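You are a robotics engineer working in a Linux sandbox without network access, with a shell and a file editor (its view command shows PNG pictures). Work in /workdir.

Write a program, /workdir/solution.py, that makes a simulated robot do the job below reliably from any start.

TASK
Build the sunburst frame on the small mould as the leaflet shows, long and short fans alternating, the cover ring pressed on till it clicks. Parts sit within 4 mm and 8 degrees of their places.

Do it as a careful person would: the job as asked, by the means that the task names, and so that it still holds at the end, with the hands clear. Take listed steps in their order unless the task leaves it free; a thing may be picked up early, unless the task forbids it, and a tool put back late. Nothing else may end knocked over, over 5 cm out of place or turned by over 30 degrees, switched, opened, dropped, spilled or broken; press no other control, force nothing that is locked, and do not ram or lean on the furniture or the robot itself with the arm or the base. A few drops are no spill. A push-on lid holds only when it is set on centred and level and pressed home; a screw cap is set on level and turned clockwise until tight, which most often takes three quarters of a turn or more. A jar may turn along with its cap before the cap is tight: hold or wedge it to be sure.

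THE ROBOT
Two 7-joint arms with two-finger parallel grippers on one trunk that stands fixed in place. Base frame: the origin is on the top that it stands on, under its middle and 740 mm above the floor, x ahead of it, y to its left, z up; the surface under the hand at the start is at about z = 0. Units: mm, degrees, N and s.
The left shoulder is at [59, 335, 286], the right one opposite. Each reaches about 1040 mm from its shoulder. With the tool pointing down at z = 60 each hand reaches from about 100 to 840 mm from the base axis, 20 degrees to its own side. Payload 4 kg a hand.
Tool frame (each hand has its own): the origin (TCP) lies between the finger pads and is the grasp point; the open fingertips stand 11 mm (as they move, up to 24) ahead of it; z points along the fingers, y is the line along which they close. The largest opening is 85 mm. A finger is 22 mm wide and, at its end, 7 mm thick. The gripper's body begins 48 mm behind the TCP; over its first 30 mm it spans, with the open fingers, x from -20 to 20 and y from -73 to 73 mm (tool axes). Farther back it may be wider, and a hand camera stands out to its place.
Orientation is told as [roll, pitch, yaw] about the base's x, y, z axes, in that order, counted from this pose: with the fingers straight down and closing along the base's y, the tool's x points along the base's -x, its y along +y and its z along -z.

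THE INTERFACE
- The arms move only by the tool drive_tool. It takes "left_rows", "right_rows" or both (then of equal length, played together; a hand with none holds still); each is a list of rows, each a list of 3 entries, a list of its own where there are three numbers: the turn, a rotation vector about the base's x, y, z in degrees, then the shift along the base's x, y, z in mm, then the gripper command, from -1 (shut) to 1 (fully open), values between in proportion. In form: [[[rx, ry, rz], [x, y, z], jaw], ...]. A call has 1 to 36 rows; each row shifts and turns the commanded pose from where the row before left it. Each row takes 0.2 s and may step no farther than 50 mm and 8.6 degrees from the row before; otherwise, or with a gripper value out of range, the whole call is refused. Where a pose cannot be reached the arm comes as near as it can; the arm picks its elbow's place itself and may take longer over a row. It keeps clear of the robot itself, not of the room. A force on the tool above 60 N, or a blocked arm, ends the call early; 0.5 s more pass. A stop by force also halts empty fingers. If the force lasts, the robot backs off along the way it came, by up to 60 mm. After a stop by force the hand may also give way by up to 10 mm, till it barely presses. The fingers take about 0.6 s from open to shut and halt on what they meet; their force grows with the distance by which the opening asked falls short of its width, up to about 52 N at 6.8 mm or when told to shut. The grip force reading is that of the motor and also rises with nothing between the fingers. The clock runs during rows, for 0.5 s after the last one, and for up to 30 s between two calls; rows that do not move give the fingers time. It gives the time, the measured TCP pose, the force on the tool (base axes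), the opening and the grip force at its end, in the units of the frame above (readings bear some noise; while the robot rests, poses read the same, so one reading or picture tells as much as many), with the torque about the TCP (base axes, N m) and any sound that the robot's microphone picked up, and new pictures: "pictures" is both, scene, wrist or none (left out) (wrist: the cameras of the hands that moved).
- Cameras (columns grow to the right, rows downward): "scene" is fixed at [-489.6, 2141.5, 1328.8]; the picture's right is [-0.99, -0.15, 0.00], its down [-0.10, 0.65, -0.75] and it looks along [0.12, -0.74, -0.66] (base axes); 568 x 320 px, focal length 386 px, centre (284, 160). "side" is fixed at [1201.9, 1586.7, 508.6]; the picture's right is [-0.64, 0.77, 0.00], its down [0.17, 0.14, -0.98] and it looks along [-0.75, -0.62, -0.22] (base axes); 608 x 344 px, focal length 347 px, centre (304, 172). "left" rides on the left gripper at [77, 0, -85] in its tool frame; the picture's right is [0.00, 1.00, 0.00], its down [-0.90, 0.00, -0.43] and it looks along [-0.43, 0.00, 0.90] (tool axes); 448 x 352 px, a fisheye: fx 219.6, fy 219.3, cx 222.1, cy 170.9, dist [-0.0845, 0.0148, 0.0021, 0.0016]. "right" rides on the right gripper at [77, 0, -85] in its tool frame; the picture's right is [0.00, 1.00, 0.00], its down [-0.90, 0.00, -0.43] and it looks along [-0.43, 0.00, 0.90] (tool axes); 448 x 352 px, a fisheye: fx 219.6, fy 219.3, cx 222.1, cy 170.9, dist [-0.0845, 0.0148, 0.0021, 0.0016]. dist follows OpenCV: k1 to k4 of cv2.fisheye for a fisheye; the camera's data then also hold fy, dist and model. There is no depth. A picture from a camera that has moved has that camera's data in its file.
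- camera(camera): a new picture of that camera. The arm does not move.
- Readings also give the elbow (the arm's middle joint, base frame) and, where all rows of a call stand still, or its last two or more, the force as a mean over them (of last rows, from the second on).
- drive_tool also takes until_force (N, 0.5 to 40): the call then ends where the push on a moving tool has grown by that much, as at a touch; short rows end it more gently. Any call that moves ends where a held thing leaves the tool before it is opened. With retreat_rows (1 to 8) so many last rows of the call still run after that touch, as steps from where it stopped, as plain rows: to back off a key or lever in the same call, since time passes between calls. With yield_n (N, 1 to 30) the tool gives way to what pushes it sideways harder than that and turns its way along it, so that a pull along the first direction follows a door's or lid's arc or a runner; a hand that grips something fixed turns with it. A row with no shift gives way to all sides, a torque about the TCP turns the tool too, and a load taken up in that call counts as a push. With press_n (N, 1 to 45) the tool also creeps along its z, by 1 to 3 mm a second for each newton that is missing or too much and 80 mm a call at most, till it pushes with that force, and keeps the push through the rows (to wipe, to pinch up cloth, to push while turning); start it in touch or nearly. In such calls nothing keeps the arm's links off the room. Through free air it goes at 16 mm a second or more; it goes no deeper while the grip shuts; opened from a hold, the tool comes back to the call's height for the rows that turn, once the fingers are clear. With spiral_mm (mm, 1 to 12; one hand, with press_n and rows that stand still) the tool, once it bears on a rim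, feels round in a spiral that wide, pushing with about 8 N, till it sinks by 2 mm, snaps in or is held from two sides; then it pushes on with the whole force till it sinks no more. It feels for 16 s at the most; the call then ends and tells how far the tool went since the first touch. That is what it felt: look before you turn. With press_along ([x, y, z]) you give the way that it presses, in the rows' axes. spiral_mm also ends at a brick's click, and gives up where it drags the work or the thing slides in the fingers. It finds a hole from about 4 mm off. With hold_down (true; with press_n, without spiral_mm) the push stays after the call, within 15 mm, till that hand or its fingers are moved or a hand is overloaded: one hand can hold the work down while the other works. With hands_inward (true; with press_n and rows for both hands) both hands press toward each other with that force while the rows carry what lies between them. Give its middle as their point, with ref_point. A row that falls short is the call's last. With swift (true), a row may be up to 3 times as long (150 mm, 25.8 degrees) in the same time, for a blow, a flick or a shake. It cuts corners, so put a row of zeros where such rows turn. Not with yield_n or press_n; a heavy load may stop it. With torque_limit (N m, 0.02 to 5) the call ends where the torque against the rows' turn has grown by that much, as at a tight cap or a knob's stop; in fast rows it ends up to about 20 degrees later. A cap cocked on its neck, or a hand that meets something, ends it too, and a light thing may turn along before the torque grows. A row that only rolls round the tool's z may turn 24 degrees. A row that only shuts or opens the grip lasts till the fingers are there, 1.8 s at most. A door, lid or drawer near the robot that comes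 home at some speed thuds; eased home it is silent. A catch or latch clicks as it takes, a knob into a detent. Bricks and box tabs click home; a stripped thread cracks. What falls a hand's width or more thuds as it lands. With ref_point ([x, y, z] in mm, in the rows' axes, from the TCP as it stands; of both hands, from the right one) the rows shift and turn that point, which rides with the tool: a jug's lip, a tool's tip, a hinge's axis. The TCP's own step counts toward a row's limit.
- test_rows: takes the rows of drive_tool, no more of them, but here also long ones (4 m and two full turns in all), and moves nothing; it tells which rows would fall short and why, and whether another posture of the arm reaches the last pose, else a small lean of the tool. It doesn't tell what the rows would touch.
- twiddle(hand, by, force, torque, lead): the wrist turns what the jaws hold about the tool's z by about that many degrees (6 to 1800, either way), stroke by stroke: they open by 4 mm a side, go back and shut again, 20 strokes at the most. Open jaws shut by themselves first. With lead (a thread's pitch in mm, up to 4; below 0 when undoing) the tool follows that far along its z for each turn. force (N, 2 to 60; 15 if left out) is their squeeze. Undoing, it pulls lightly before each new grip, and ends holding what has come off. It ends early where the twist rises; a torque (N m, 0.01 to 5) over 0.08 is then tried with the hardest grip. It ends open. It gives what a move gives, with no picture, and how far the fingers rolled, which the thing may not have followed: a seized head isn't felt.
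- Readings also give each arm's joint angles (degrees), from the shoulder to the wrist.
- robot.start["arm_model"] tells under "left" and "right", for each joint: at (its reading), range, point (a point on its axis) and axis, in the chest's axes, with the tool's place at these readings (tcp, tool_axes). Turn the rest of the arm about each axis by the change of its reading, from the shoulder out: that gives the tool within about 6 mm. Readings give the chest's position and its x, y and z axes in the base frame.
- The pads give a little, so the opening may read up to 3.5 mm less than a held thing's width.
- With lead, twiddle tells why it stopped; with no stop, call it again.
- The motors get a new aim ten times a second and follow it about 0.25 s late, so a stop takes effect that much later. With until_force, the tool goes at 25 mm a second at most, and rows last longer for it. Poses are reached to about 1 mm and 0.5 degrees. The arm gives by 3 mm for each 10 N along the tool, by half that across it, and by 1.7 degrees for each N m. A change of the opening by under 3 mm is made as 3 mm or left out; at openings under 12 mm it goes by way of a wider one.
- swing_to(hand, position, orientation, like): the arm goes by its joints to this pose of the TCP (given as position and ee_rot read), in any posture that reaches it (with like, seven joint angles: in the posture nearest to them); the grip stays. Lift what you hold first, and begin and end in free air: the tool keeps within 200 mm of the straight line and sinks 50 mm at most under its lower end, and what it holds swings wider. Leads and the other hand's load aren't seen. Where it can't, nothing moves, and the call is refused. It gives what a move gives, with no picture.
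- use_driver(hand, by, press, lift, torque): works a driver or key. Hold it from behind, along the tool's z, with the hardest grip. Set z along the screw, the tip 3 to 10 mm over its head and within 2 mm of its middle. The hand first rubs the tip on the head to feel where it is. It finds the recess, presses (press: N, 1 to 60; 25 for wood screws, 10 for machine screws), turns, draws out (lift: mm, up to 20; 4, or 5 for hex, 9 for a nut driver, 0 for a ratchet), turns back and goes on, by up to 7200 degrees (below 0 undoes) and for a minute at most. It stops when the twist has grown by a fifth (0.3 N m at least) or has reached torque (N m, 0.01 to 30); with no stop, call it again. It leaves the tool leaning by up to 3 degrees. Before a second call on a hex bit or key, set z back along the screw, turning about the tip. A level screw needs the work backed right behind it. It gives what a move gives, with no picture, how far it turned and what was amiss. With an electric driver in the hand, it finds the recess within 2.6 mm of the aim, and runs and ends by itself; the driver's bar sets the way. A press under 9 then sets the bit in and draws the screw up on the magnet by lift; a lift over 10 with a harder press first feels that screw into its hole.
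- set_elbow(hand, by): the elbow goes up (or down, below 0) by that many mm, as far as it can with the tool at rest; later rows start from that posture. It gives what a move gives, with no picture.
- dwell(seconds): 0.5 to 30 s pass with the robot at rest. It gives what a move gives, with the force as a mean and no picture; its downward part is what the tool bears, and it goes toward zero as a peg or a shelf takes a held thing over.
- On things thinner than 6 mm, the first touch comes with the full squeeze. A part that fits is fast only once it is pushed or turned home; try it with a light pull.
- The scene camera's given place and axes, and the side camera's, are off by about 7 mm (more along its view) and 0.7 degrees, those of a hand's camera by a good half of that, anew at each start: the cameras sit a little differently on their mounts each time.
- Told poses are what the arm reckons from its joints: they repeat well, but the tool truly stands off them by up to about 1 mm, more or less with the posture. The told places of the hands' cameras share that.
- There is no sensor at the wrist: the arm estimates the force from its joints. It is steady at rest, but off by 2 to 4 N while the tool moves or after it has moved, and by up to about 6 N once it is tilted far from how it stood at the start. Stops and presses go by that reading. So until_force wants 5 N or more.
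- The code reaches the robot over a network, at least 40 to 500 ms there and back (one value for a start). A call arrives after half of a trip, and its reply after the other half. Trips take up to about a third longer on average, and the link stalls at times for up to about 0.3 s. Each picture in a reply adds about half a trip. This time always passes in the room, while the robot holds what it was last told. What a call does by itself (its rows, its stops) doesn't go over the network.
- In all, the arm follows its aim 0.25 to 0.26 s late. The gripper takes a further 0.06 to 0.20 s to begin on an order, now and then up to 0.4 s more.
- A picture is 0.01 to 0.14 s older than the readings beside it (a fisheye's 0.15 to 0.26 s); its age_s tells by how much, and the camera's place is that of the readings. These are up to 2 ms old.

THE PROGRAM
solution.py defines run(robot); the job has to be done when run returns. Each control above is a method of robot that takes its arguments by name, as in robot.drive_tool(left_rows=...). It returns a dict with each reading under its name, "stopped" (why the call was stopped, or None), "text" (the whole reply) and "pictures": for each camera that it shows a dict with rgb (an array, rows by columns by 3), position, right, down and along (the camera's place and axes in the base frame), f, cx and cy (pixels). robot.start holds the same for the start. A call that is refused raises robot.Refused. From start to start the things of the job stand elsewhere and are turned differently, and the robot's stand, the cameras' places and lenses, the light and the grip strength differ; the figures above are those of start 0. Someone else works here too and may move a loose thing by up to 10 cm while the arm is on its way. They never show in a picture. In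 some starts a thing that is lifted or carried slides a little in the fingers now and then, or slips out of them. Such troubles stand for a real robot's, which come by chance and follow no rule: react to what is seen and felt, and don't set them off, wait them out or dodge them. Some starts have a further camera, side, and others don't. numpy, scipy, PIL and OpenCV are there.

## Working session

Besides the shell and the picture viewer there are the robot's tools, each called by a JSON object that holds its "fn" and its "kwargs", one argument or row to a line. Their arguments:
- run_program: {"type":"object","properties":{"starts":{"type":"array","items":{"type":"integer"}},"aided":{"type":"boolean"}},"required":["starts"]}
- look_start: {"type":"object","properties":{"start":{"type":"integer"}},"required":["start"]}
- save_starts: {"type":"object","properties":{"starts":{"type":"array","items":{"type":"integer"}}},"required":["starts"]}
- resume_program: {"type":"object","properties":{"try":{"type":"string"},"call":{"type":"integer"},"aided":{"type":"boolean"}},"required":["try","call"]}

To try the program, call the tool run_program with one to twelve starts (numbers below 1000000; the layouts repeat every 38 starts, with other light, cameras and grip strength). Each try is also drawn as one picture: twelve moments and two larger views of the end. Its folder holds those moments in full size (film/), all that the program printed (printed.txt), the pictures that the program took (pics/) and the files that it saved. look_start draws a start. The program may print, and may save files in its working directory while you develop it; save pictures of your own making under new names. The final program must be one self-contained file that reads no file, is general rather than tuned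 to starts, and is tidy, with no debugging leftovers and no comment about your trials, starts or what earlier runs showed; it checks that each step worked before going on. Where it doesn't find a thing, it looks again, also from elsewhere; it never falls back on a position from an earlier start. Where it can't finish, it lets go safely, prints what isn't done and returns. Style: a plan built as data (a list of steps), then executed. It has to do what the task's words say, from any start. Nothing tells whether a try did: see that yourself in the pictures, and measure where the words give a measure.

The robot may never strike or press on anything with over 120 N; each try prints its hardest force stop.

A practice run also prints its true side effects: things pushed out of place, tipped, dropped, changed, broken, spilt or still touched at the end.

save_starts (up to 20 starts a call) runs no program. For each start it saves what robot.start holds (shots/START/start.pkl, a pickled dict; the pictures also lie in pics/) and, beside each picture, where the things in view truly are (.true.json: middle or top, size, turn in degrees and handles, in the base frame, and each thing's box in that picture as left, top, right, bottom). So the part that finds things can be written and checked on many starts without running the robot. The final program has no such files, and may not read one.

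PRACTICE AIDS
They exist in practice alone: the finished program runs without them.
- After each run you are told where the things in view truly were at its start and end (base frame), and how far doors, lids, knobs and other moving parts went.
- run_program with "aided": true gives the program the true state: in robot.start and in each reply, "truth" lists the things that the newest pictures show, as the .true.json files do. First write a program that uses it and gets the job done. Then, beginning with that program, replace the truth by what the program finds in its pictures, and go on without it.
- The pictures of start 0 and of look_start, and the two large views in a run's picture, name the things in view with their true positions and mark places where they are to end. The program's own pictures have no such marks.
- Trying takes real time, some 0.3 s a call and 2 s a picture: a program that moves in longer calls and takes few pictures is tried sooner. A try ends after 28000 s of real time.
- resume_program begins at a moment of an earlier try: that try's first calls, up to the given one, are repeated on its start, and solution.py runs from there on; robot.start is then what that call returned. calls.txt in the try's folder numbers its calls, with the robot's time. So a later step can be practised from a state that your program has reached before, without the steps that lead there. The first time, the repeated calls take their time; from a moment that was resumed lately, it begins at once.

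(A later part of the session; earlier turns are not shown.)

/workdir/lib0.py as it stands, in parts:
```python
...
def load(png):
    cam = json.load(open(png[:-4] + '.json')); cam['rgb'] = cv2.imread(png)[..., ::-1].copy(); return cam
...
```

```bash
cd /workdir && ls -la . src runs && cat src/a_geometry.py src/b_outlines.py
```

```text
.:
total 76
drwxr-xr-x  8 agent agent 4096 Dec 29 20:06 .
drwxr-xr-x 22 root  root  4096 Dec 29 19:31 ..
-rw-r--r--  1 agent agent 2759 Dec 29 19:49 ba.py
-rw-r--r--  1 agent agent 3586 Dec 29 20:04 dims.py
-rw-r--r--  1 agent agent  875 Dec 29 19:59 exp1.py
-rw-r--r--  1 agent agent 3472 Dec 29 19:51 geo.py
-rw-r--r--  1 agent agent  196 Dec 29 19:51 kr0.pkl
-rw-r--r--  1 agent agent 4298 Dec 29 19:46 lib0.py
drwxr-xr-x  2 agent agent 4096 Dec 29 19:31 pics
drwxr-xr-x  8 agent agent 4096 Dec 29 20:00 runs
drwxr-xr-x 40 agent agent 4096 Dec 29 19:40 shots
-rw-r--r--  1 agent agent 5173 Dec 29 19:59 solution.py
drwxr-xr-x  2 agent agent 4096 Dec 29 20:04 src
drwxr-xr-x  3 agent agent 4096 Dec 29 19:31 start0
-rw-r--r--  1 agent agent 1269 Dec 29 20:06 t_spot.py
-rw-r--r--  1 agent agent  473 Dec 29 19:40 up.py
drwxr-xr-x  2 agent agent 4096 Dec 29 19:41 v

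runs:
total 32
drwxr-xr-x 8 agent agent 4096 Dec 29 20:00 .
drwxr-xr-x 8 agent agent 4096 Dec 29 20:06 ..
drwxr-xr-x 4 agent agent 4096 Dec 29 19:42 003_start0
drwxr-xr-x 4 agent agent 4096 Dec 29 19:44 004_start0
drwxr-xr-x 4 agent agent 4096 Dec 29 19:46 005_start0
drwxr-xr-x 4 agent agent 4096 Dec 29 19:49 006_start0
drwxr-xr-x 4 agent agent 4096 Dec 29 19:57 007_start0
drwxr-xr-x 4 agent agent 4096 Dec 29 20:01 008_start0

src:
total 28
drwxr-xr-x 2 agent agent  4096 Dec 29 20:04 .
drwxr-xr-x 8 agent agent  4096 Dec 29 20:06 ..
-rw-r--r-- 1 agent agent  1979 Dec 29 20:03 a_geometry.py
-rw-r--r-- 1 agent agent  3046 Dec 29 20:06 b_outlines.py
-rw-r--r-- 1 agent agent 10168 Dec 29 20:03 c_vision.py
"""Builds the sunburst frame on the small mould, in the order of the leaflet.

Parts are found by fitting their known outlines to the pictures of the hand cameras. Each one is
looked at twice before it is taken, measured again in the fingers, set down by touch and checked
in its place. Lengths are in mm and angles in degrees; a pose is a 4 x 4 matrix in the base frame.
"""
from dataclasses import dataclass, field

import cv2
import numpy as np
from scipy.ndimage import map_coordinates, maximum_filter
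from scipy.optimize import least_squares
from scipy.spatial.transform import Rotation

# ---------------------------------------------------------------- poses

X, Y, Z = np.eye(3)
DOWN = np.diag([-1.0, 1.0, -1.0, 1.0])
inv = np.linalg.inv
norm = np.linalg.norm


def pose(at=(0, 0, 0), turn=(0, 0, 0)):
    """The pose with this origin and this rotation vector."""
    result = np.eye(4)
    result[:3, :3] = Rotation.from_rotvec(np.radians(turn)).as_matrix()
    result[:3, 3] = at
    return result


def level(at, yaw=0.0):
    return pose(at, yaw * Z)


def carry(frame, points):
    return np.asarray(points, float) @ frame[:3, :3].T + frame[:3, 3]


def shifted(frame, by):
    return pose(by) @ frame


def at_height(frame, z):
    return shifted(frame, (z - frame[2, 3]) * Z)


def turn_of(frame):
    return Rotation.from_matrix(frame[:3, :3]).as_rotvec(degrees=True)


def bearing(vector):
    return np.degrees(np.arctan2(vector[1], vector[0]))


def yaw_of(frame):
    return bearing(frame[:3, 0])


def tilt_of(frame):
    return np.degrees(np.arccos(min(1.0, abs(frame[2, 2]))))


def heading(yaw):
    return np.array([np.cos(np.radians(yaw)), np.sin(np.radians(yaw)), 0.0])


def wrap(angle, period=360.0):
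    return (angle + period / 2) % period - period / 2


def apart(a, b):
    """The level distance between two poses."""
    return norm(a[:2, 3] - b[:2, 3])


def unit(vectors):
    return vectors / (norm(vectors, axis=-1, keepdims=True) + 1e-9)


# ---------------------------------------------------------------- outlines of the parts

# Tints weigh the red and the green plane; a part is higher in its tint than what lies around it.
LIGHT, RED, PALE = (0.5, 0.5), (1.5, -1.5), (-1.0, 2.0)
UNCLEAR = np.nan


class Outline:
    """A part's edges in its own frame. An edge lies `radius` beside its point, as a rod's does.
    Where the `wall` beneath an edge faces the camera, the edge shows that much lower."""

    def __init__(self, edges, middle=(0, 0, 0), period=0.0):
        self.point, self.tangent, self.outward, self.tint, self.radius, self.wall, self.group = (
            np.array(column, float) for column in zip(*edges))
        self.middle, self.period = np.array(middle, float), period


def circle(r, z, facing, tint, radius=0.0, wall=0.0, group=0, count=64):
    return [(r * heading(a) + z * Z, heading(a + 90), facing * heading(a), tint, radius, wall, group)
            for a in np.arange(count) * 360 / count]


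def rod(start, end, parts, sides, tint, radius, group):
    along = unit(end - start)
    return [(start + part * (end - start), along, side * np.cross(Z, along), tint, radius, 0.0, group)
            for part in parts for side in sides]


def mould_outline(rim=120.7, rim_z=-6.0, boss=33.9, boss_z=3.8):
    return Outline(circle(rim, rim_z, 1, RED, 2.0, UNCLEAR, count=96)
                   + circle(boss, boss_z, 1, RED, 0.7, UNCLEAR, 1))


def hoop_outline(r=110.0, z=6.0, tube=4.6):
    return Outline(circle(r, z, 1, PALE, tube) + circle(r, z, -1, PALE, tube, group=1))


def ring_outline(outer=41.7, inner=37.8, collar_z=16.2, slot=15.3, teeth=63.3, teeth_z=17.5):
    edges = circle(outer, collar_z, 1, PALE, 1.8, UNCLEAR) + circle(inner, collar_z, -1, PALE, 1.8, UNCLEAR)
    for angle in np.arange(16) * 22.5:
        out, across, tooth = heading(angle), heading(angle + 90), heading(angle + 11.25)
        edges += [(r * out + side * slot / 2 * across + teeth_z * Z, out, -side * across, LIGHT, 0.0, 0.0, 1)
                  for r in (52, 58) for side in (-1, 1)]
        edges.append((teeth * tooth + teeth_z * Z, np.cross(Z, tooth), tooth, LIGHT, 0.0, 0.0, 1))
    return Outline(edges, period=22.5)


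def cover_outline(outer=63.5, inner=33.0, z=17.2, wall=8.5):
    return Outline(circle(outer, z, 1, PALE, 2.0, wall) + circle(inner, z, -1, PALE, 2.0, UNCLEAR, 1))


def fan_outline(length, spread, tint, stem=5.4, ray=1.8, root=4.4, butt=3.0):
    edges = rod(0 * X, 54 * X, np.linspace(0.12, 0.9, 9), (-1, 1), tint, stem, 0)
    edges += [((butt, y, 0), Y, -X, tint, 3.0, 0.0, 0) for y in (-2.4, -0.8, 0.8, 2.4)]
    for place in (-1, -1 / 3, 1 / 3, 1):
        start, end = 54 * X + place * root * Y, length * X + place * spread * Y
        edges += rod(start, end, (0.55, 0.67, 0.79, 0.91), (-1, 1), tint, ray, 1)
        if abs(place) == 1:
            edges += rod(start, end, (0.2, 0.37), (place,), tint, ray, 1)
        edges += [(end, Y, X, tint, 0.8, 0.0, 1)] * 2
    return Outline(edges, middle=(length / 2, 0, 0), period=360.0)
```

```bash
cd /workdir && cat src/c_vision.py && cat t_spot.py && cat lib0.py && cat dims.py
```

```text
# ---------------------------------------------------------------- seeing

EDGE_STEP = 0.07        # the least relative step in colour that counts as an edge
FIELD = 1.02            # the usable half angle of a hand camera, in radians


def fingertip(opening):
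    """How far the fingertips stand ahead of the TCP."""
    return np.interp(opening, [0, 25, 45, 65, 85], [23.3, 23.0, 20.9, 17.0, 10.1])


class View:
    """A hand camera's picture, with the hand's state and the camera's mounting error."""

    def __init__(self, picture, tool, opening, mount):
        axes = np.stack([picture[key] for key in ("right", "down", "along")], axis=1)
        self.told = pose(picture["position"])
        self.told[:3, :3] = Rotation.from_matrix(axes).as_matrix()
        self.camera = self.told @ mount
        self.tool, self.opening = tool, opening
        self.focal = np.array([picture["f"], picture.get("fy", picture["f"])])
        self.centre = np.array([picture["cx"], picture["cy"]])
        self.lens = np.r_[1.0, picture["dist"]][::-1]
        colours = np.asarray(picture["rgb"], np.float32)
        self.planes = [cv2.GaussianBlur(colours[..., i] + 4, (0, 0), 0.7) for i in (0, 1)]

    def project(self, points, camera=None):
        local = carry(inv(self.camera if camera is None else camera), points)
        across = norm(local[..., :2], axis=-1) + 1e-9
        angle = np.minimum(np.arctan2(across, local[..., 2]), 1.4)
        scale = angle * np.polyval(self.lens, angle ** 2) / across
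        return self.centre + self.focal * local[..., :2] * scale[..., None]

    def shows(self, points):
        """Which points lie inside the picture and are not behind the gripper."""
        pixels = self.project(points)
        size = np.array(self.planes[0].shape[::-1])
        seen = ((pixels > 4) & (pixels < size - 5)).all(-1)
        seen &= unit(points - self.camera[:3, 3]) @ self.camera[:3, 2] > np.cos(FIELD)
        local = carry(inv(self.tool), points)
        eye = (inv(self.tool) @ self.camera)[:3, 3]
        for x in (14, 0, -12):
            part = (eye[0] - x) / np.maximum(eye[0] - local[..., 0], 1e-6)
            out = abs(eye[1] + part * (local[..., 1] - eye[1])) - self.opening / 2
            back = fingertip(self.opening) - eye[2] - part * (local[..., 2] - eye[2])
            pad = (back > -2) & (out > -1) & (out < 10)
            links = (back > 26) & (out > -1 - self.opening / 6) & (out < 12 + 2 * (back - 26))
            seen &= ~((part < 1) & (pad | links | (back > 76)))
        return seen

    def silhouette(self, outline, frame):
        """Where the outline's edges lie on the part as seen from here, and which ones show."""
        sight = unit(outline.point - carry(inv(frame), self.camera[:3, 3]))
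        side = unit(np.cross(outline.tangent, sight))
        side *= np.sign((side * outline.outward).sum(1))[:, None]
        wall = np.where((sight * outline.outward).sum(1) < -0.03, outline.wall, 0.0)
        points = outline.point + side * outline.radius[:, None] - np.outer(np.nan_to_num(wall), Z)
        return points, side, ~np.isnan(wall) & self.shows(carry(frame, points))

    def edges(self, outline, frame, reach):
        """Looks up to `reach` pixels across each edge of the outline for that edge."""
        points, side, seen = self.silhouette(outline, frame)
        points, side, tint = points[seen], side[seen], outline.tint[seen]
        pixels = self.project(carry(frame, points))
        along = unit(self.project(carry(frame, points + outline.tangent[seen])) - pixels)
        normal = along[:, ::-1] * [-1, 1]
        normal *= np.sign(((self.project(carry(frame, points + side)) - pixels) * normal).sum(1))[:, None]
        offsets = np.arange(-reach - 1.5, reach + 1.6, 0.5)
        grid = (pixels[:, None, None] + offsets[:, None, None] * normal[:, None, None]
                + np.array([-1.3, 0, 1.3])[:, None] * along[:, None, None])
        profile = 0.0
        for plane, weight in zip(self.planes, tint.T):
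            values = map_coordinates(plane, [grid[..., 1], grid[..., 0]], order=1, mode="nearest").mean(2)
            profile = profile + weight[:, None] * values / values.mean(1, keepdims=True)
        step, offsets = profile[:, :-4] - profile[:, 4:], offsets[3:-3]
        before, here, after = step[:, :-2], step[:, 1:-1], step[:, 2:]
        peaks = np.where((here >= before) & (here > after) & (here > EDGE_STEP), here, 0.0)
        best = np.arange(len(points)), np.argmax(np.sqrt(peaks) * np.exp(-(offsets / reach) ** 2), 1)
        bend = np.minimum(before - 2 * here + after, -1e-6)[best]
        miss = offsets[best[1]] + np.clip(0.25 * (before - after)[best] / bend, -0.25, 0.25)
        found = peaks[best] > 0
        return Edges(self, points[found], (pixels + miss[:, None] * normal)[found], normal[found],
                     miss[found], outline.group[seen][found], outline.group[seen])


@dataclass
class Edges:
    """Points of a part, matched with the edges found for them in one view."""
    view: View
    points: np.ndarray
    pixels: np.ndarray
    normal: np.ndarray
    miss: np.ndarray
    group: np.ndarray
    expected: np.ndarray

    def errors(self, frame, camera=None):
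        return ((self.view.project(carry(frame, self.points), camera) - self.pixels) * self.normal).sum(1)


def support(outline, frame, view):
    """The share of the outline's visible edges that the view bears out, for its worst group."""
    edges = view.edges(outline, frame, 2.0)
    if len(edges.expected) < 0.2 * len(outline.point):
        return 0.0
    hits = edges.group[abs(edges.miss) < 1.3]
    return min(((hits == group).sum() + 1) / ((edges.expected == group).sum() + 2)
               for group in set(edges.expected))


def nudged(frame, change, pivot=(0, 0, 0)):
    """The pose, shifted and turned about a point of its own by six small numbers."""
    return frame @ pose(np.add(change[:3], pivot), change[3:]) @ pose(np.negative(pivot))


def fit(outline, frame, views, slack, reaches=(5, 3, 2, 1.5)):
    """Fits a part's pose to the views; `slack` is how far it may shift and turn on each own axis."""
    slack = np.asarray(slack, float)
    change = np.zeros(6)
    for reach in reaches:
        matches = [view.edges(outline, nudged(frame, change * slack, outline.middle), reach) for view in views]

        def errors(trial):
            moved = nudged(frame, trial * slack, outline.middle)
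            return np.concatenate([match.errors(moved) for match in matches])

        for _ in range(3):
            error = errors(change)
            slope = np.stack([errors(change + 1e-3 * axis) - error for axis in np.eye(6)], 1) / 1e-3
            weighted = slope.T / (1 + (3 * error / reach) ** 2)
            change -= np.linalg.solve(weighted @ slope + np.eye(6), weighted @ error + change)
    return nudged(frame, change * slack, outline.middle)


def edge_maps(view, tint, xs, ys, z):
    """For 16 directions, how clearly each cell of a level plane shows an edge that faces that way."""
    points = np.stack(np.broadcast_arrays(xs[:, None], ys[None, :], z), -1)
    pixels = view.project(points).astype(np.float32)
    slope = 0.0
    for plane, weight in zip(view.planes, tint):
        flat = cv2.GaussianBlur(cv2.remap(plane, pixels, None, cv2.INTER_LINEAR), (0, 0), 0.8)
        slope = slope + weight * np.stack(np.gradient(flat), -1) / (cv2.blur(flat, (7, 7)) + 1)[..., None]
    slope *= (view.shows(points) / (0.04 + norm(slope, axis=-1)))[..., None]
    return [(-100 * slope @ heading(22.5 * k)[:2]).astype(np.int16) for k in range(16)]


def spot(outline, view, around, half, heights, most):
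    """The level poses within `half` of a place at which the view looks most like the outline."""
    cell = np.clip((view.camera[2, 3] - np.mean(heights)) / 190, 1.2, 2.0)
    points = outline.point + outline.outward * outline.radius[:, None] - outline.middle
    rim = int(norm(points[:, :2], axis=1).max() / cell) + 2
    size = 2 * int(half / cell)
    xs, ys = (around[i] + cell * (np.arange(size + 2 * rim) - rim - size / 2) for i in (0, 1))
    layers = [(tuple(tint), 4 * round(z / 4)) for tint, z in zip(outline.tint, outline.point[:, 2])]
    best = np.zeros((size, size), np.int16)
    best_yaw, best_height = np.zeros((2, size, size))
    for height in heights:
        maps = {layer: edge_maps(view, layer[0], xs, ys, height + layer[1]) for layer in set(layers)}
        for yaw in np.arange(0, outline.period, 3.0) if outline.period else [0.0]:
            cells = np.rint(carry(level((0, 0, 0), yaw), points)[:, :2] / cell).astype(int) + rim
            facing = np.rint((bearing(outline.outward.T) + yaw) / 22.5).astype(int) % 16
            score = np.zeros_like(best)
            for layer, (i, j), k in zip(layers, cells, facing):
                score += maps[layer][k][i:i + size, j:j + size]
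            better = score > best
            best[better], best_yaw[better], best_height[better] = score[better], yaw, height
    peaks = np.argwhere((best == maximum_filter(best, int(24 / cell))) & (best > 18 * len(points)))
    peaks = sorted(map(tuple, peaks), key=lambda peak: -best[peak])[:most]
    return [level((xs[i + rim], ys[j + rim], best_height[i, j]), best_yaw[i, j]) @ pose(-outline.middle)
            for i, j in peaks]


def calibrate(outline, frame, views):
    """Finds a camera's mounting error, and the place of a level thing of known height, together."""
    slack = np.array([4, 4, 4, 0.5, 0.5, 0.5])
    change = np.zeros(8)

    def unpack(trial):
        return pose(trial[:3], trial[3:6]), shifted(frame, (trial[6], trial[7], 0))

    for reach in (10, 6, 3, 2, 1.5):
        matches = [view.edges(outline, unpack(change)[1], reach) for view in views]

        def errors(trial):
            mount, moved = unpack(trial)
            return np.concatenate([match.errors(moved, match.view.told @ mount) for match in matches]
                                  + [trial[:6] / slack])

        change = least_squares(errors, change, loss="cauchy", f_scale=reach / 3, max_nfev=15).x
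        for view in views:
            view.camera = view.told @ unpack(change)[0]
    return unpack(change)


from dims import *
import time,json,sys
K=dict(mould=(mould_outline(),[57],2),hoop=(hoop_outline(),[9],2),ring=(ring_outline(),[9],2),cover=(cover_outline(),[9],2),long=(fan_outline(111,17,PALE),[22],12),short=(fan_outline(90.7,14.8,RED),[22,8],12))
for s in range(0,38,3):
    st=pickle.load(open(f'shots/{s}/start.pkl','rb')); th=json.load(open(f'shots/{s}/pics/000_right.true.json'))['things']
    H=level(th[0]['centre'],th[0]['yaw']-90); out=[]; t=time.time()
    for n,(o,hs,most) in K.items():
        h='left' if n in('long','short') else 'right'
        tool=pose(st[h+'_position'])@DOWN; v=View(st['pictures'][h],tool,85,np.eye(4))
        c=[fit(o,f,[v],[5,5,5,.3,.3,3]) for f in spot(o,v,v.camera[:2,3]+[60,0],380,hs,most)]
        r=[(round(support(o,f,v),2),(inv(H)@f)[:2,3].round().astype(int).tolist(),round(wrap(yaw_of(inv(H)@f)))) for f in c]
        if most==2: out.append(n+' '+' '.join(f'{a:.2f}{b}' for a,b,_ in r))
        else:
            y0=502.5 if n=='long' else 642.5
            ok=[a for a,b,w in r if abs(b[1]-y0)<12 and abs(w-90)<5]; out.append(f'| {n} {len(ok)} min {min(ok+[1]):.2f} other '+' '.join(f'{a:.2f}{b}{w}' for a,b,w in r if not(abs(b[1]-y0)<12 and abs(w-90)<5) and a>.25))
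    print(s,' '.join(out),round(time.time()-t,1))
import numpy as np, cv2, pickle, json
from scipy.spatial.transform import Rotation as Rot
R0 = np.diag([-1.0, 1.0, -1.0])
def tool_rot(rpy): return Rot.from_euler('xyz', rpy, degrees=True).as_matrix() @ R0
def rot_rpy(R): return Rot.from_matrix(R @ R0).as_euler('xyz', degrees=True)
def project(cam, P):
    P = np.asarray(P, float); d = P - np.asarray(cam['position'])
    x, y, z = d @ np.asarray(cam['right']), d @ np.asarray(cam['down']), d @ np.asarray(cam['along'])
    if cam.get('model') != 'fisheye':
        return np.stack([cam['cx'] + cam['f'] * x / z, cam['cy'] + cam['f'] * y / z], -1)
    r = np.hypot(x, y) + 1e-9; t = np.arctan2(r, z); k = cam['dist']; t2 = t * t
    s = t * (1 + t2 * (k[0] + t2 * (k[1] + t2 * (k[2] + t2 * k[3])))) / r
    return np.stack([cam['cx'] + cam['f'] * x * s, cam['cy'] + cam['fy'] * y * s], -1)
def ray(cam, uv):
    uv = np.asarray(uv, float)
    x = (uv[..., 0] - cam['cx']) / cam['f']; y = (uv[..., 1] - cam['cy']) / cam.get('fy', cam['f'])
    if cam.get('model') != 'fisheye':
        z = np.ones_like(x)
    else:
        rd = np.hypot(x, y) + 1e-9; t = rd.copy(); k = cam['dist']
        for _ in range(12):
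            t2 = t * t; t = rd / (1 + t2 * (k[0] + t2 * (k[1] + t2 * (k[2] + t2 * k[3]))))
        x, y, z = x * np.sin(t) / rd, y * np.sin(t) / rd, np.cos(t)
    d = x[..., None] * np.asarray(cam['right']) + y[..., None] * np.asarray(cam['down']) + z[..., None] * np.asarray(cam['along'])
    return d / np.linalg.norm(d, axis=-1, keepdims=True)
def on_plane(cam, uv, z):
    d = ray(cam, uv); p = np.asarray(cam['position'])
    return p + d * ((z - p[2]) / d[..., 2])[..., None]
def ortho(cam, c, half, z, res=0.5, yaw=0):
    hx, hy = (half, half) if np.isscalar(half) else half
    a = np.arange(-hx, hx + 1e-6, res); b = np.arange(-hy, hy + 1e-6, res)
    A, B = np.meshgrid(a, b, indexing='ij'); cs, sn = np.cos(np.radians(yaw)), np.sin(np.radians(yaw))
    P = np.stack([c[0] + cs * A - sn * B, c[1] + sn * A + cs * B, np.full_like(A, z)], -1)
    uv = project(cam, P).astype(np.float32)
    return cv2.remap(cam['rgb'], uv[..., 0], uv[..., 1], cv2.INTER_CUBIC)
def load(png):
    cam = json.load(open(png[:-4] + '.json')); cam['rgb'] = cv2.imread(png)[..., ::-1].copy(); return cam
def save(fn, rgb): cv2.imwrite(fn, np.ascontiguousarray(rgb[..., ::-1]))
class Bot:
    def __init__(s, robot):
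        s.r = robot; s.last = robot.start
        s.p = {h: np.array(robot.start[h + '_position'], float) for h in ('left', 'right')}
        s.R = {h: tool_rot(robot.start[h + '_ee_rot']) for h in ('left', 'right')}
        s.jaw = {h: np.clip(robot.start[h+'_opening']/42.5-1,-1,1) for h in ('left','right')}
    def rows(s, h, p=None, rpy=None, jaw=None, step=40, rstep=8, R=None):
        p = s.p[h] if p is None else np.array(p, float)
        R = (s.R[h] if rpy is None else tool_rot(rpy)) if R is None else R
        jaw = s.jaw[h] if jaw is None else jaw / 42.5 - 1
        rv = Rot.from_matrix(R @ s.R[h].T).as_rotvec(degrees=True); d = p - s.p[h]
        n = int(max(1, np.ceil(np.linalg.norm(d) / step), np.ceil(np.linalg.norm(rv) / rstep)))
        s.p[h], s.R[h], s.jaw[h] = p, R, jaw
        return [[(rv / n).tolist(), (d / n).tolist(), float(jaw)]] * n
    def go(s, h, p=None, rpy=None, jaw=None, step=40, rstep=8, pic=None, R=None, hold=0, **kw):
        rows = s.rows(h, p, rpy, jaw, step, rstep, R)
        rows = rows + [[[0,0,0],[0,0,0],rows[-1][2]]]*hold
        for i in range(0, len(rows), 36):
            s.last = s.r.drive_tool(**{h + '_rows': rows[i:i + 36]}, pictures='none', **kw)
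            if s.last['stopped']: break
        L = s.last
        if getattr(s,'v',1): print(h, 'want', s.p[h].round(1), 'got', L[h + '_position'], L[h + '_ee_rot'], 'F', L[h + '_ft_force'], 'open', L[h + '_opening'], L[h+'_grasp_force'], 'J', L[h + '_joint angles'], 't', L['time'], L['stopped'])
        if L['stopped'] or np.linalg.norm(s.p[h]-L[h+'_position'])>4:
            s.p[h] = np.array(L[h + '_position'], float); s.R[h]=tool_rot(L[h+'_ee_rot'])
        if pic: return s.r.camera(camera=h)['pictures'][h]
        return L
def tri(*pairs):
    A=np.zeros((3,3));b=np.zeros(3)
    for c,u in pairs:
        d=ray(c,u);M=np.eye(3)-np.outer(d,d);A+=M;b+=M@np.array(c['position'])
    return np.linalg.solve(A,b)
exec(open('src/a_geometry.py').read()+open('src/b_outlines.py').read()+open('src/c_vision.py').read())
import pickle,inspect,lib0
def V(path,mount=np.eye(4)):
    c=pickle.load(open(path+'.pkl','rb')); op=85
    if isinstance(c,tuple): c=c[0]
    v=View(c,np.eye(4),c.get('opening',85),mount)
    v.tool=v.told@inv(np.array([[0,-.9025,-.4308,77],[1,0,0,0],[0,-.4308,.9025,-85],[0,0,0,1]])); v.rgb=c['rgb']; v.truth=c.get('truth'); return v
def joint(views,items,fns,fixed={}):
    # items: (fn name, pose, free pose idx, view idx list)
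    P={n:{k:p.default for k,p in inspect.signature(f).parameters.items() if p.default is not inspect._empty} for n,f in fns.items()}
    keys=[(n,k) for n in P for k in P[n]]; x0=np.r_[np.zeros(6),[P[n][k] for n,k in keys],np.zeros(6*len(items))]
    def un(x):
        O={n:fns[n](**{k:x[6+i] for i,(m,k) in enumerate(keys) if m==n}) for n in fns}
        d=x[6+len(keys):].reshape(-1,6)
        return pose(x[:3],x[3:6]),O,[it[1]@pose(*(dd*it[2]).reshape(2,3)) for it,dd in zip(items,d)]
    x=x0.copy()
    for reach in(8,4,2.5,1.5,1.5):
        m,O,F=un(x); M=[]
        for v in views: v.camera=v.told@m
        for i,it in enumerate(items):
            for j in it[3]:
                e=views[j].edges(O[it[0]],F[i],reach); pts=views[j].silhouette(O[it[0]],F[i])[0]
                idx=np.argmin(norm(e.points[:,None]-pts[None],axis=-1),1) if len(e.points) else np.zeros(0,int)
                o=O[it[0]]; side=views[j].silhouette(o,F[i])[1]; drop=(pts-o.point-side*o.radius[:,None])[idx,2]<-.01
                M.append((i,it[0],e,idx,side[idx],drop))
        def res(x,cat=True):
            m,O,F=un(x); out=[]
            for i,n,e,idx,side,drop in M:
                o=O[n]; e.points=o.point[idx]+side*o.radius[idx,None]-np.outer(np.where(drop,o.wall[idx],0),Z); out.append(e.errors(F[i],e.view.told@m))
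            return np.concatenate(out+[(x-x0)*np.r_[.1,.1,.1,1,1,1,np.full(len(x)-6,.3)]]) if cat else out
        x=least_squares(res,x,loss='cauchy',f_scale=reach/4,max_nfev=5).x
    print('mount',x[:6].round(2)); print({k:round(float(v),2) for k,v in zip(keys,x[6:])})
    m,O,F=un(x)
    for it,f in zip(items,F): print(it[0],f[:3,3].round(1),round(yaw_of(f),1),[round(support(O[it[0]],f,views[j]),2) for j in it[3]])
    print('median',np.median(abs(res(x))).round(2)); return m
if __name__=='__main__':
    views=[V('runs/004_start0/'+n) for n in 'ring0 ring1 ring2 ring3 cover0 cover1 mould0 mould1 mould2'.split()]+[V('runs/006_start0/'+n) for n in('c0','m0')]+[V('runs/007_start0/'+n) for n in('hoop_pre','hoop_after','ringtop','cover_pre')]
    xy=np.array([1,1,0,0,0,0]); xyw=np.array([1,1,0,0,0,1])
    joint(views,[('ring',level((428.3,-391.3,9)),xyw,[0,1,2,3,11]),('hoop',level((428.3,-391.3,9)),xy,[0,1,2,3,11]),('hoop',level((455.6,-69.5,54)),xy,[12,13]),('cover',level((586.5,-257.8,9)),xy,[3,4,5,6,8,9,12,14]),('mould',level((455.6,-69.5,57)),xy,[6,7,8,10])],dict(ring=ring_outline,hoop=hoop_outline,cover=cover_outline,mould=mould_outline))
    views=[V('runs/004_start0/'+n) for n in 'long0 long1 long2 short0 short1 short2'.split()]+[V('runs/007_start0/'+n) for n in('fan0_pre','fan2_pre','fan4_pre','fan5_pre')]
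    it=[('long',level((x,110.5,22),90),xyw,[0,1,2,3,6,7]) for x in(417,459,501,543)]+[('short',level((x,250.5,22),90),xyw,[0,3,4,5,8,9]) for x in(417,459,501,543)]
    joint(views,it,dict(long=lambda length=110.,spread=17.,stem=5.6,ray=1.7,root=3.:fan_outline(length,spread,PALE,stem,ray,root),short=lambda length=90.,spread=15.,stem=5.6,ray=1.7,root=3.:fan_outline(length,spread,RED,stem,ray,root)))
```

View /workdir/start0/pics/000_scene.png

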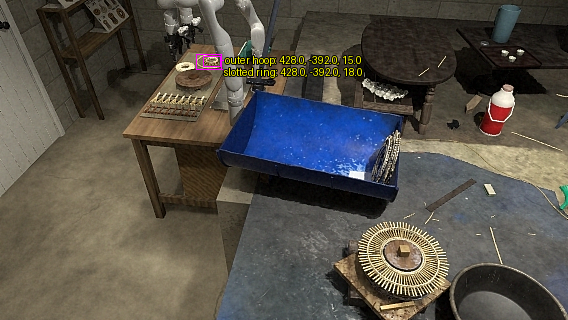

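View /workdir/start0/pics/000_left.png

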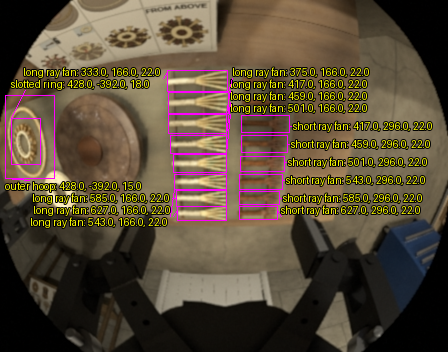

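View /workdir/start0/pics/000_right.png

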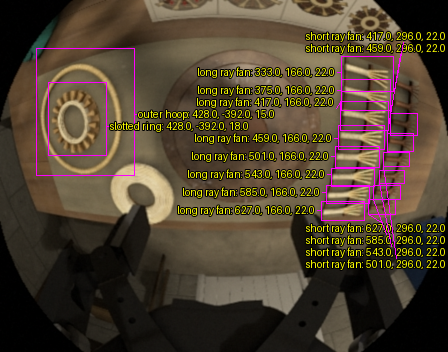

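```bash
cd /workdir && ls -t v | head -40; cat up.py; ls runs/007_start0 runs/004_start0; python3 -c "
import pickle
st=pickle.load(open('shots/0/start.pkl','rb'))
for k,v in st.items():
    if k not in('pictures','text'): print(k,v)
print({k:v for k,v in st['pictures']['left'].items() if k!='rgb'})
"
```

```text
a.png
b.png
import sys,cv2,numpy as np
# up.py out scale cols files...
out=sys.argv[1]; s=float(sys.argv[2]); cols=int(sys.argv[3])
ims=[cv2.resize(cv2.imread(f),None,fx=s,fy=s,interpolation=cv2.INTER_CUBIC) for f in sys.argv[4:]]
h=max(i.shape[0] for i in ims); w=max(i.shape[1] for i in ims)
rows=(len(ims)+cols-1)//cols
o=np.zeros((h*rows,w*cols,3),np.uint8)
for k,i in enumerate(ims):
    o[(k//cols)*h:(k//cols)*h+i.shape[0],(k%cols)*w:(k%cols)*w+i.shape[1]]=i
cv2.imwrite(out,o)
runs/004_start0:
calls.txt
cover0.pkl
cover1.pkl
film
film.png
long0.pkl
long1.pkl
long2.pkl
mould0.pkl
mould1.pkl
mould2.pkl
p0.pkl
p1.pkl
p2.pkl
p3.pkl
p4.pkl
p5.pkl
p6.pkl
p7.pkl
pics
printed.txt
ring0.pkl
ring1.pkl
ring2.pkl
ring3.pkl
short0.pkl
short1.pkl
short2.pkl
solution.py

runs/007_start0:
calls.txt
cover_after.pkl
cover_down.pkl
cover_held.pkl
cover_pre.pkl
end.pkl
fan0_after.pkl
fan0_down.pkl
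fan0_held.pkl
fan0_pre.pkl
fan1_after.pkl
fan1_down.pkl
fan1_held.pkl
fan1_pre.pkl
fan2_after.pkl
fan2_down.pkl
fan2_held.pkl
fan2_pre.pkl
fan3_after.pkl
fan3_down.pkl
fan3_held.pkl
fan3_pre.pkl
fan4_after.pkl
fan4_down.pkl
fan4_held.pkl
fan4_pre.pkl
fan5_after.pkl
fan5_down.pkl
fan5_held.pkl
fan5_pre.pkl
fanstop.pkl
film
film.png
hoop_after.pkl
hoop_down.pkl
hoop_held.pkl
hoop_pre.pkl
pics
pre_press.pkl
printed.txt
ring_after.pkl
ring_down.pkl
ring_held.pkl
ring_pre.pkl
ringtop.pkl
solution.py
stopped None
time 0.0
left_position [407.4, 212.4, 343.1]
left_ee_rot [0.0, 0.0, 0.0]
left_ft_force [0.0, 0.0, 0.0]
left_ft_torque [0.0, 0.0, 0.0]
left_opening 85.3
left_grasp_force 0.0
left_joint angles [-12.2, 10.6, -37.2, 90.4, 6.4, 81.2, 154.5]
left_elbow [130.0, 352.0, 700.2]
right_position [449.1, -100.9, 271.6]
right_ee_rot [0.0, 0.1, -0.1]
right_ft_force [0.0, 0.0, 0.0]
right_ft_torque [0.0, 0.0, 0.0]
right_opening 85.3
right_grasp_force 0.1
right_joint angles [9.9, 24.4, -30.5, 85.8, 12.5, 73.3, 138.2]
right_elbow [229.0, -307.2, 670.1]
chest position [-0.0, 0.1, 285.6]
chest axes [[1.0, 0.0004, 0.0], [-0.0004, 1.0, 0.0], [0.0, 0.0, 1.0]]
arm_model {'left': {'at': [-12.24, 10.55, -37.22, 90.43, 6.43, 81.22, 154.51], 'range': [[-175.0, 175.0], [-126.0, 126.0], [-175.0, 175.0], [2.0, 145.0], [-175.0, 175.0], [-117.0, 117.0], [-175.0, 175.0]], 'point': [[60.0, 330.0, -128.3], [58.9, 335.3, 0.0], [95.2, 349.7, 206.9], [130.2, 352.1, 414.4], [313.4, 257.6, 383.2], [407.9, 212.4, 367.0], [407.7, 212.3, 199.5]], 'axis': [[0.0, 0.0, -1.0], [-0.2121, 0.9773, 0.0], [0.1789, 0.0388, 0.9831], [0.4123, 0.9043, -0.1108], [0.8919, -0.4255, -0.1531], [0.4305, 0.9026, -0.0001], [-0.0005, 0.0001, -1.0]], 'slides': [False, False, False, False, False, False, False], 'tcp': [407.6, 212.3, 57.5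], 'tool_axes': [[-1.0, 0.0001, 0.0005], [0.0001, 1.0, 0.0001], [-0.0005, 0.0001, -1.0]]}, 'right': {'at': [9.87, 24.36, -30.48, 85.79, 12.49, 73.35, 138.17], 'range': [[-175.0, 175.0], [-126.0, 126.0], [-175.0, 175.0], [2.0, 145.0], [-175.0, 175.0], [-117.0, 117.0], [-175.0, 175.0]], 'point': [[60.0, -330.0, -128.3], [60.9, -335.3, 0.0], [147.5, -326.7, 191.7], [229.2, -306.9, 384.7], [374.2, -169.1, 326.0], [449.8, -101.4, 295.6], [449.3, -101.1, 128.1]], 'axis': [[0.0, 0.0, 1.0], [-0.1715, 0.9852, 0.0], [-0.4064, -0.0707, -0.911], [-0.603, 0.7698, 0.2092], [-0.7144, -0.6378, 0.2877], [-0.6655, 0.7464, 0.0021], [0.0023, -0.0008, 1.0]], 'slides': [False, False, False, False, False, False, False], 'tcp': [449.0, -101.0, -13.9], 'tool_axes': [[-1.0, 0.0019, 0.0023], [0.0019, 1.0, 0.0008], [-0.0023, 0.0008, -1.0]]}}
{'position': array([330.9, 212.7, 427.5]), 'right': array([-9.e-04,  1.e+00,  1.e-04]), 'down': array([9.025e-01, 7.000e-04, 4.308e-01]), 'along': array([ 4.308e-01,  4.000e-04, -9.025e-01]), 'f': 219.6, 'cx': 222.1, 'cy': 170.9, 'fy': 219.3, 'dist': array([-0.0845,  0.0148,  0.0021,  0.0016]), 'model': 'fisheye', 'age_s': 0.22}
```

```bash
cd /workdir && cat > mont.py <<'E'
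import sys,pickle,cv2,numpy as np
out=sys.argv[1]; s=float(sys.argv[2]); cols=int(sys.argv[3]); ims=[]
for f in sys.argv[4:]:
    if f.endswith('.pkl'):
        c=pickle.load(open(f,'rb')); c=c[0] if isinstance(c,tuple) else c; i=np.ascontiguousarray(c['rgb'][...,::-1])
    else: i=cv2.imread(f)
    i=cv2.resize(i,None,fx=s,fy=s,interpolation=cv2.INTER_CUBIC); cv2.putText(i,f.split('/')[-1][:-4],(4,14),0,.5,(0,255,255),1); ims.append(i)
h=max(i.shape[0] for i in ims); w=max(i.shape[1] for i in ims); rows=(len(ims)+cols-1)//cols
o=np.zeros((h*rows,w*cols,3),np.uint8)
for k,i in enumerate(ims): o[(k//cols)*h:(k//cols)*h+i.shape[0],(k%cols)*w:(k%cols)*w+i.shape[1]]=i
cv2.imwrite(out,o)
E
R=runs/007_start0; python3 mont.py v/a.png 1 4 $R/fan0_{pre,held,down,after}.pkl $R/fan5_{pre,held,down,after}.pkl $R/hoop_{pre,held,down,after}.pkl $R/cover_{pre,held,down,after}.pkl
R=runs/004_start0; python3 mont.py v/b.png 1 4 $R/ring{0,1,2,3}.pkl $R/p{1,3,5,7}.pkl $R/short{0,1,2}.pkl $R/mould1.pkl
```

```text
(no output)
```

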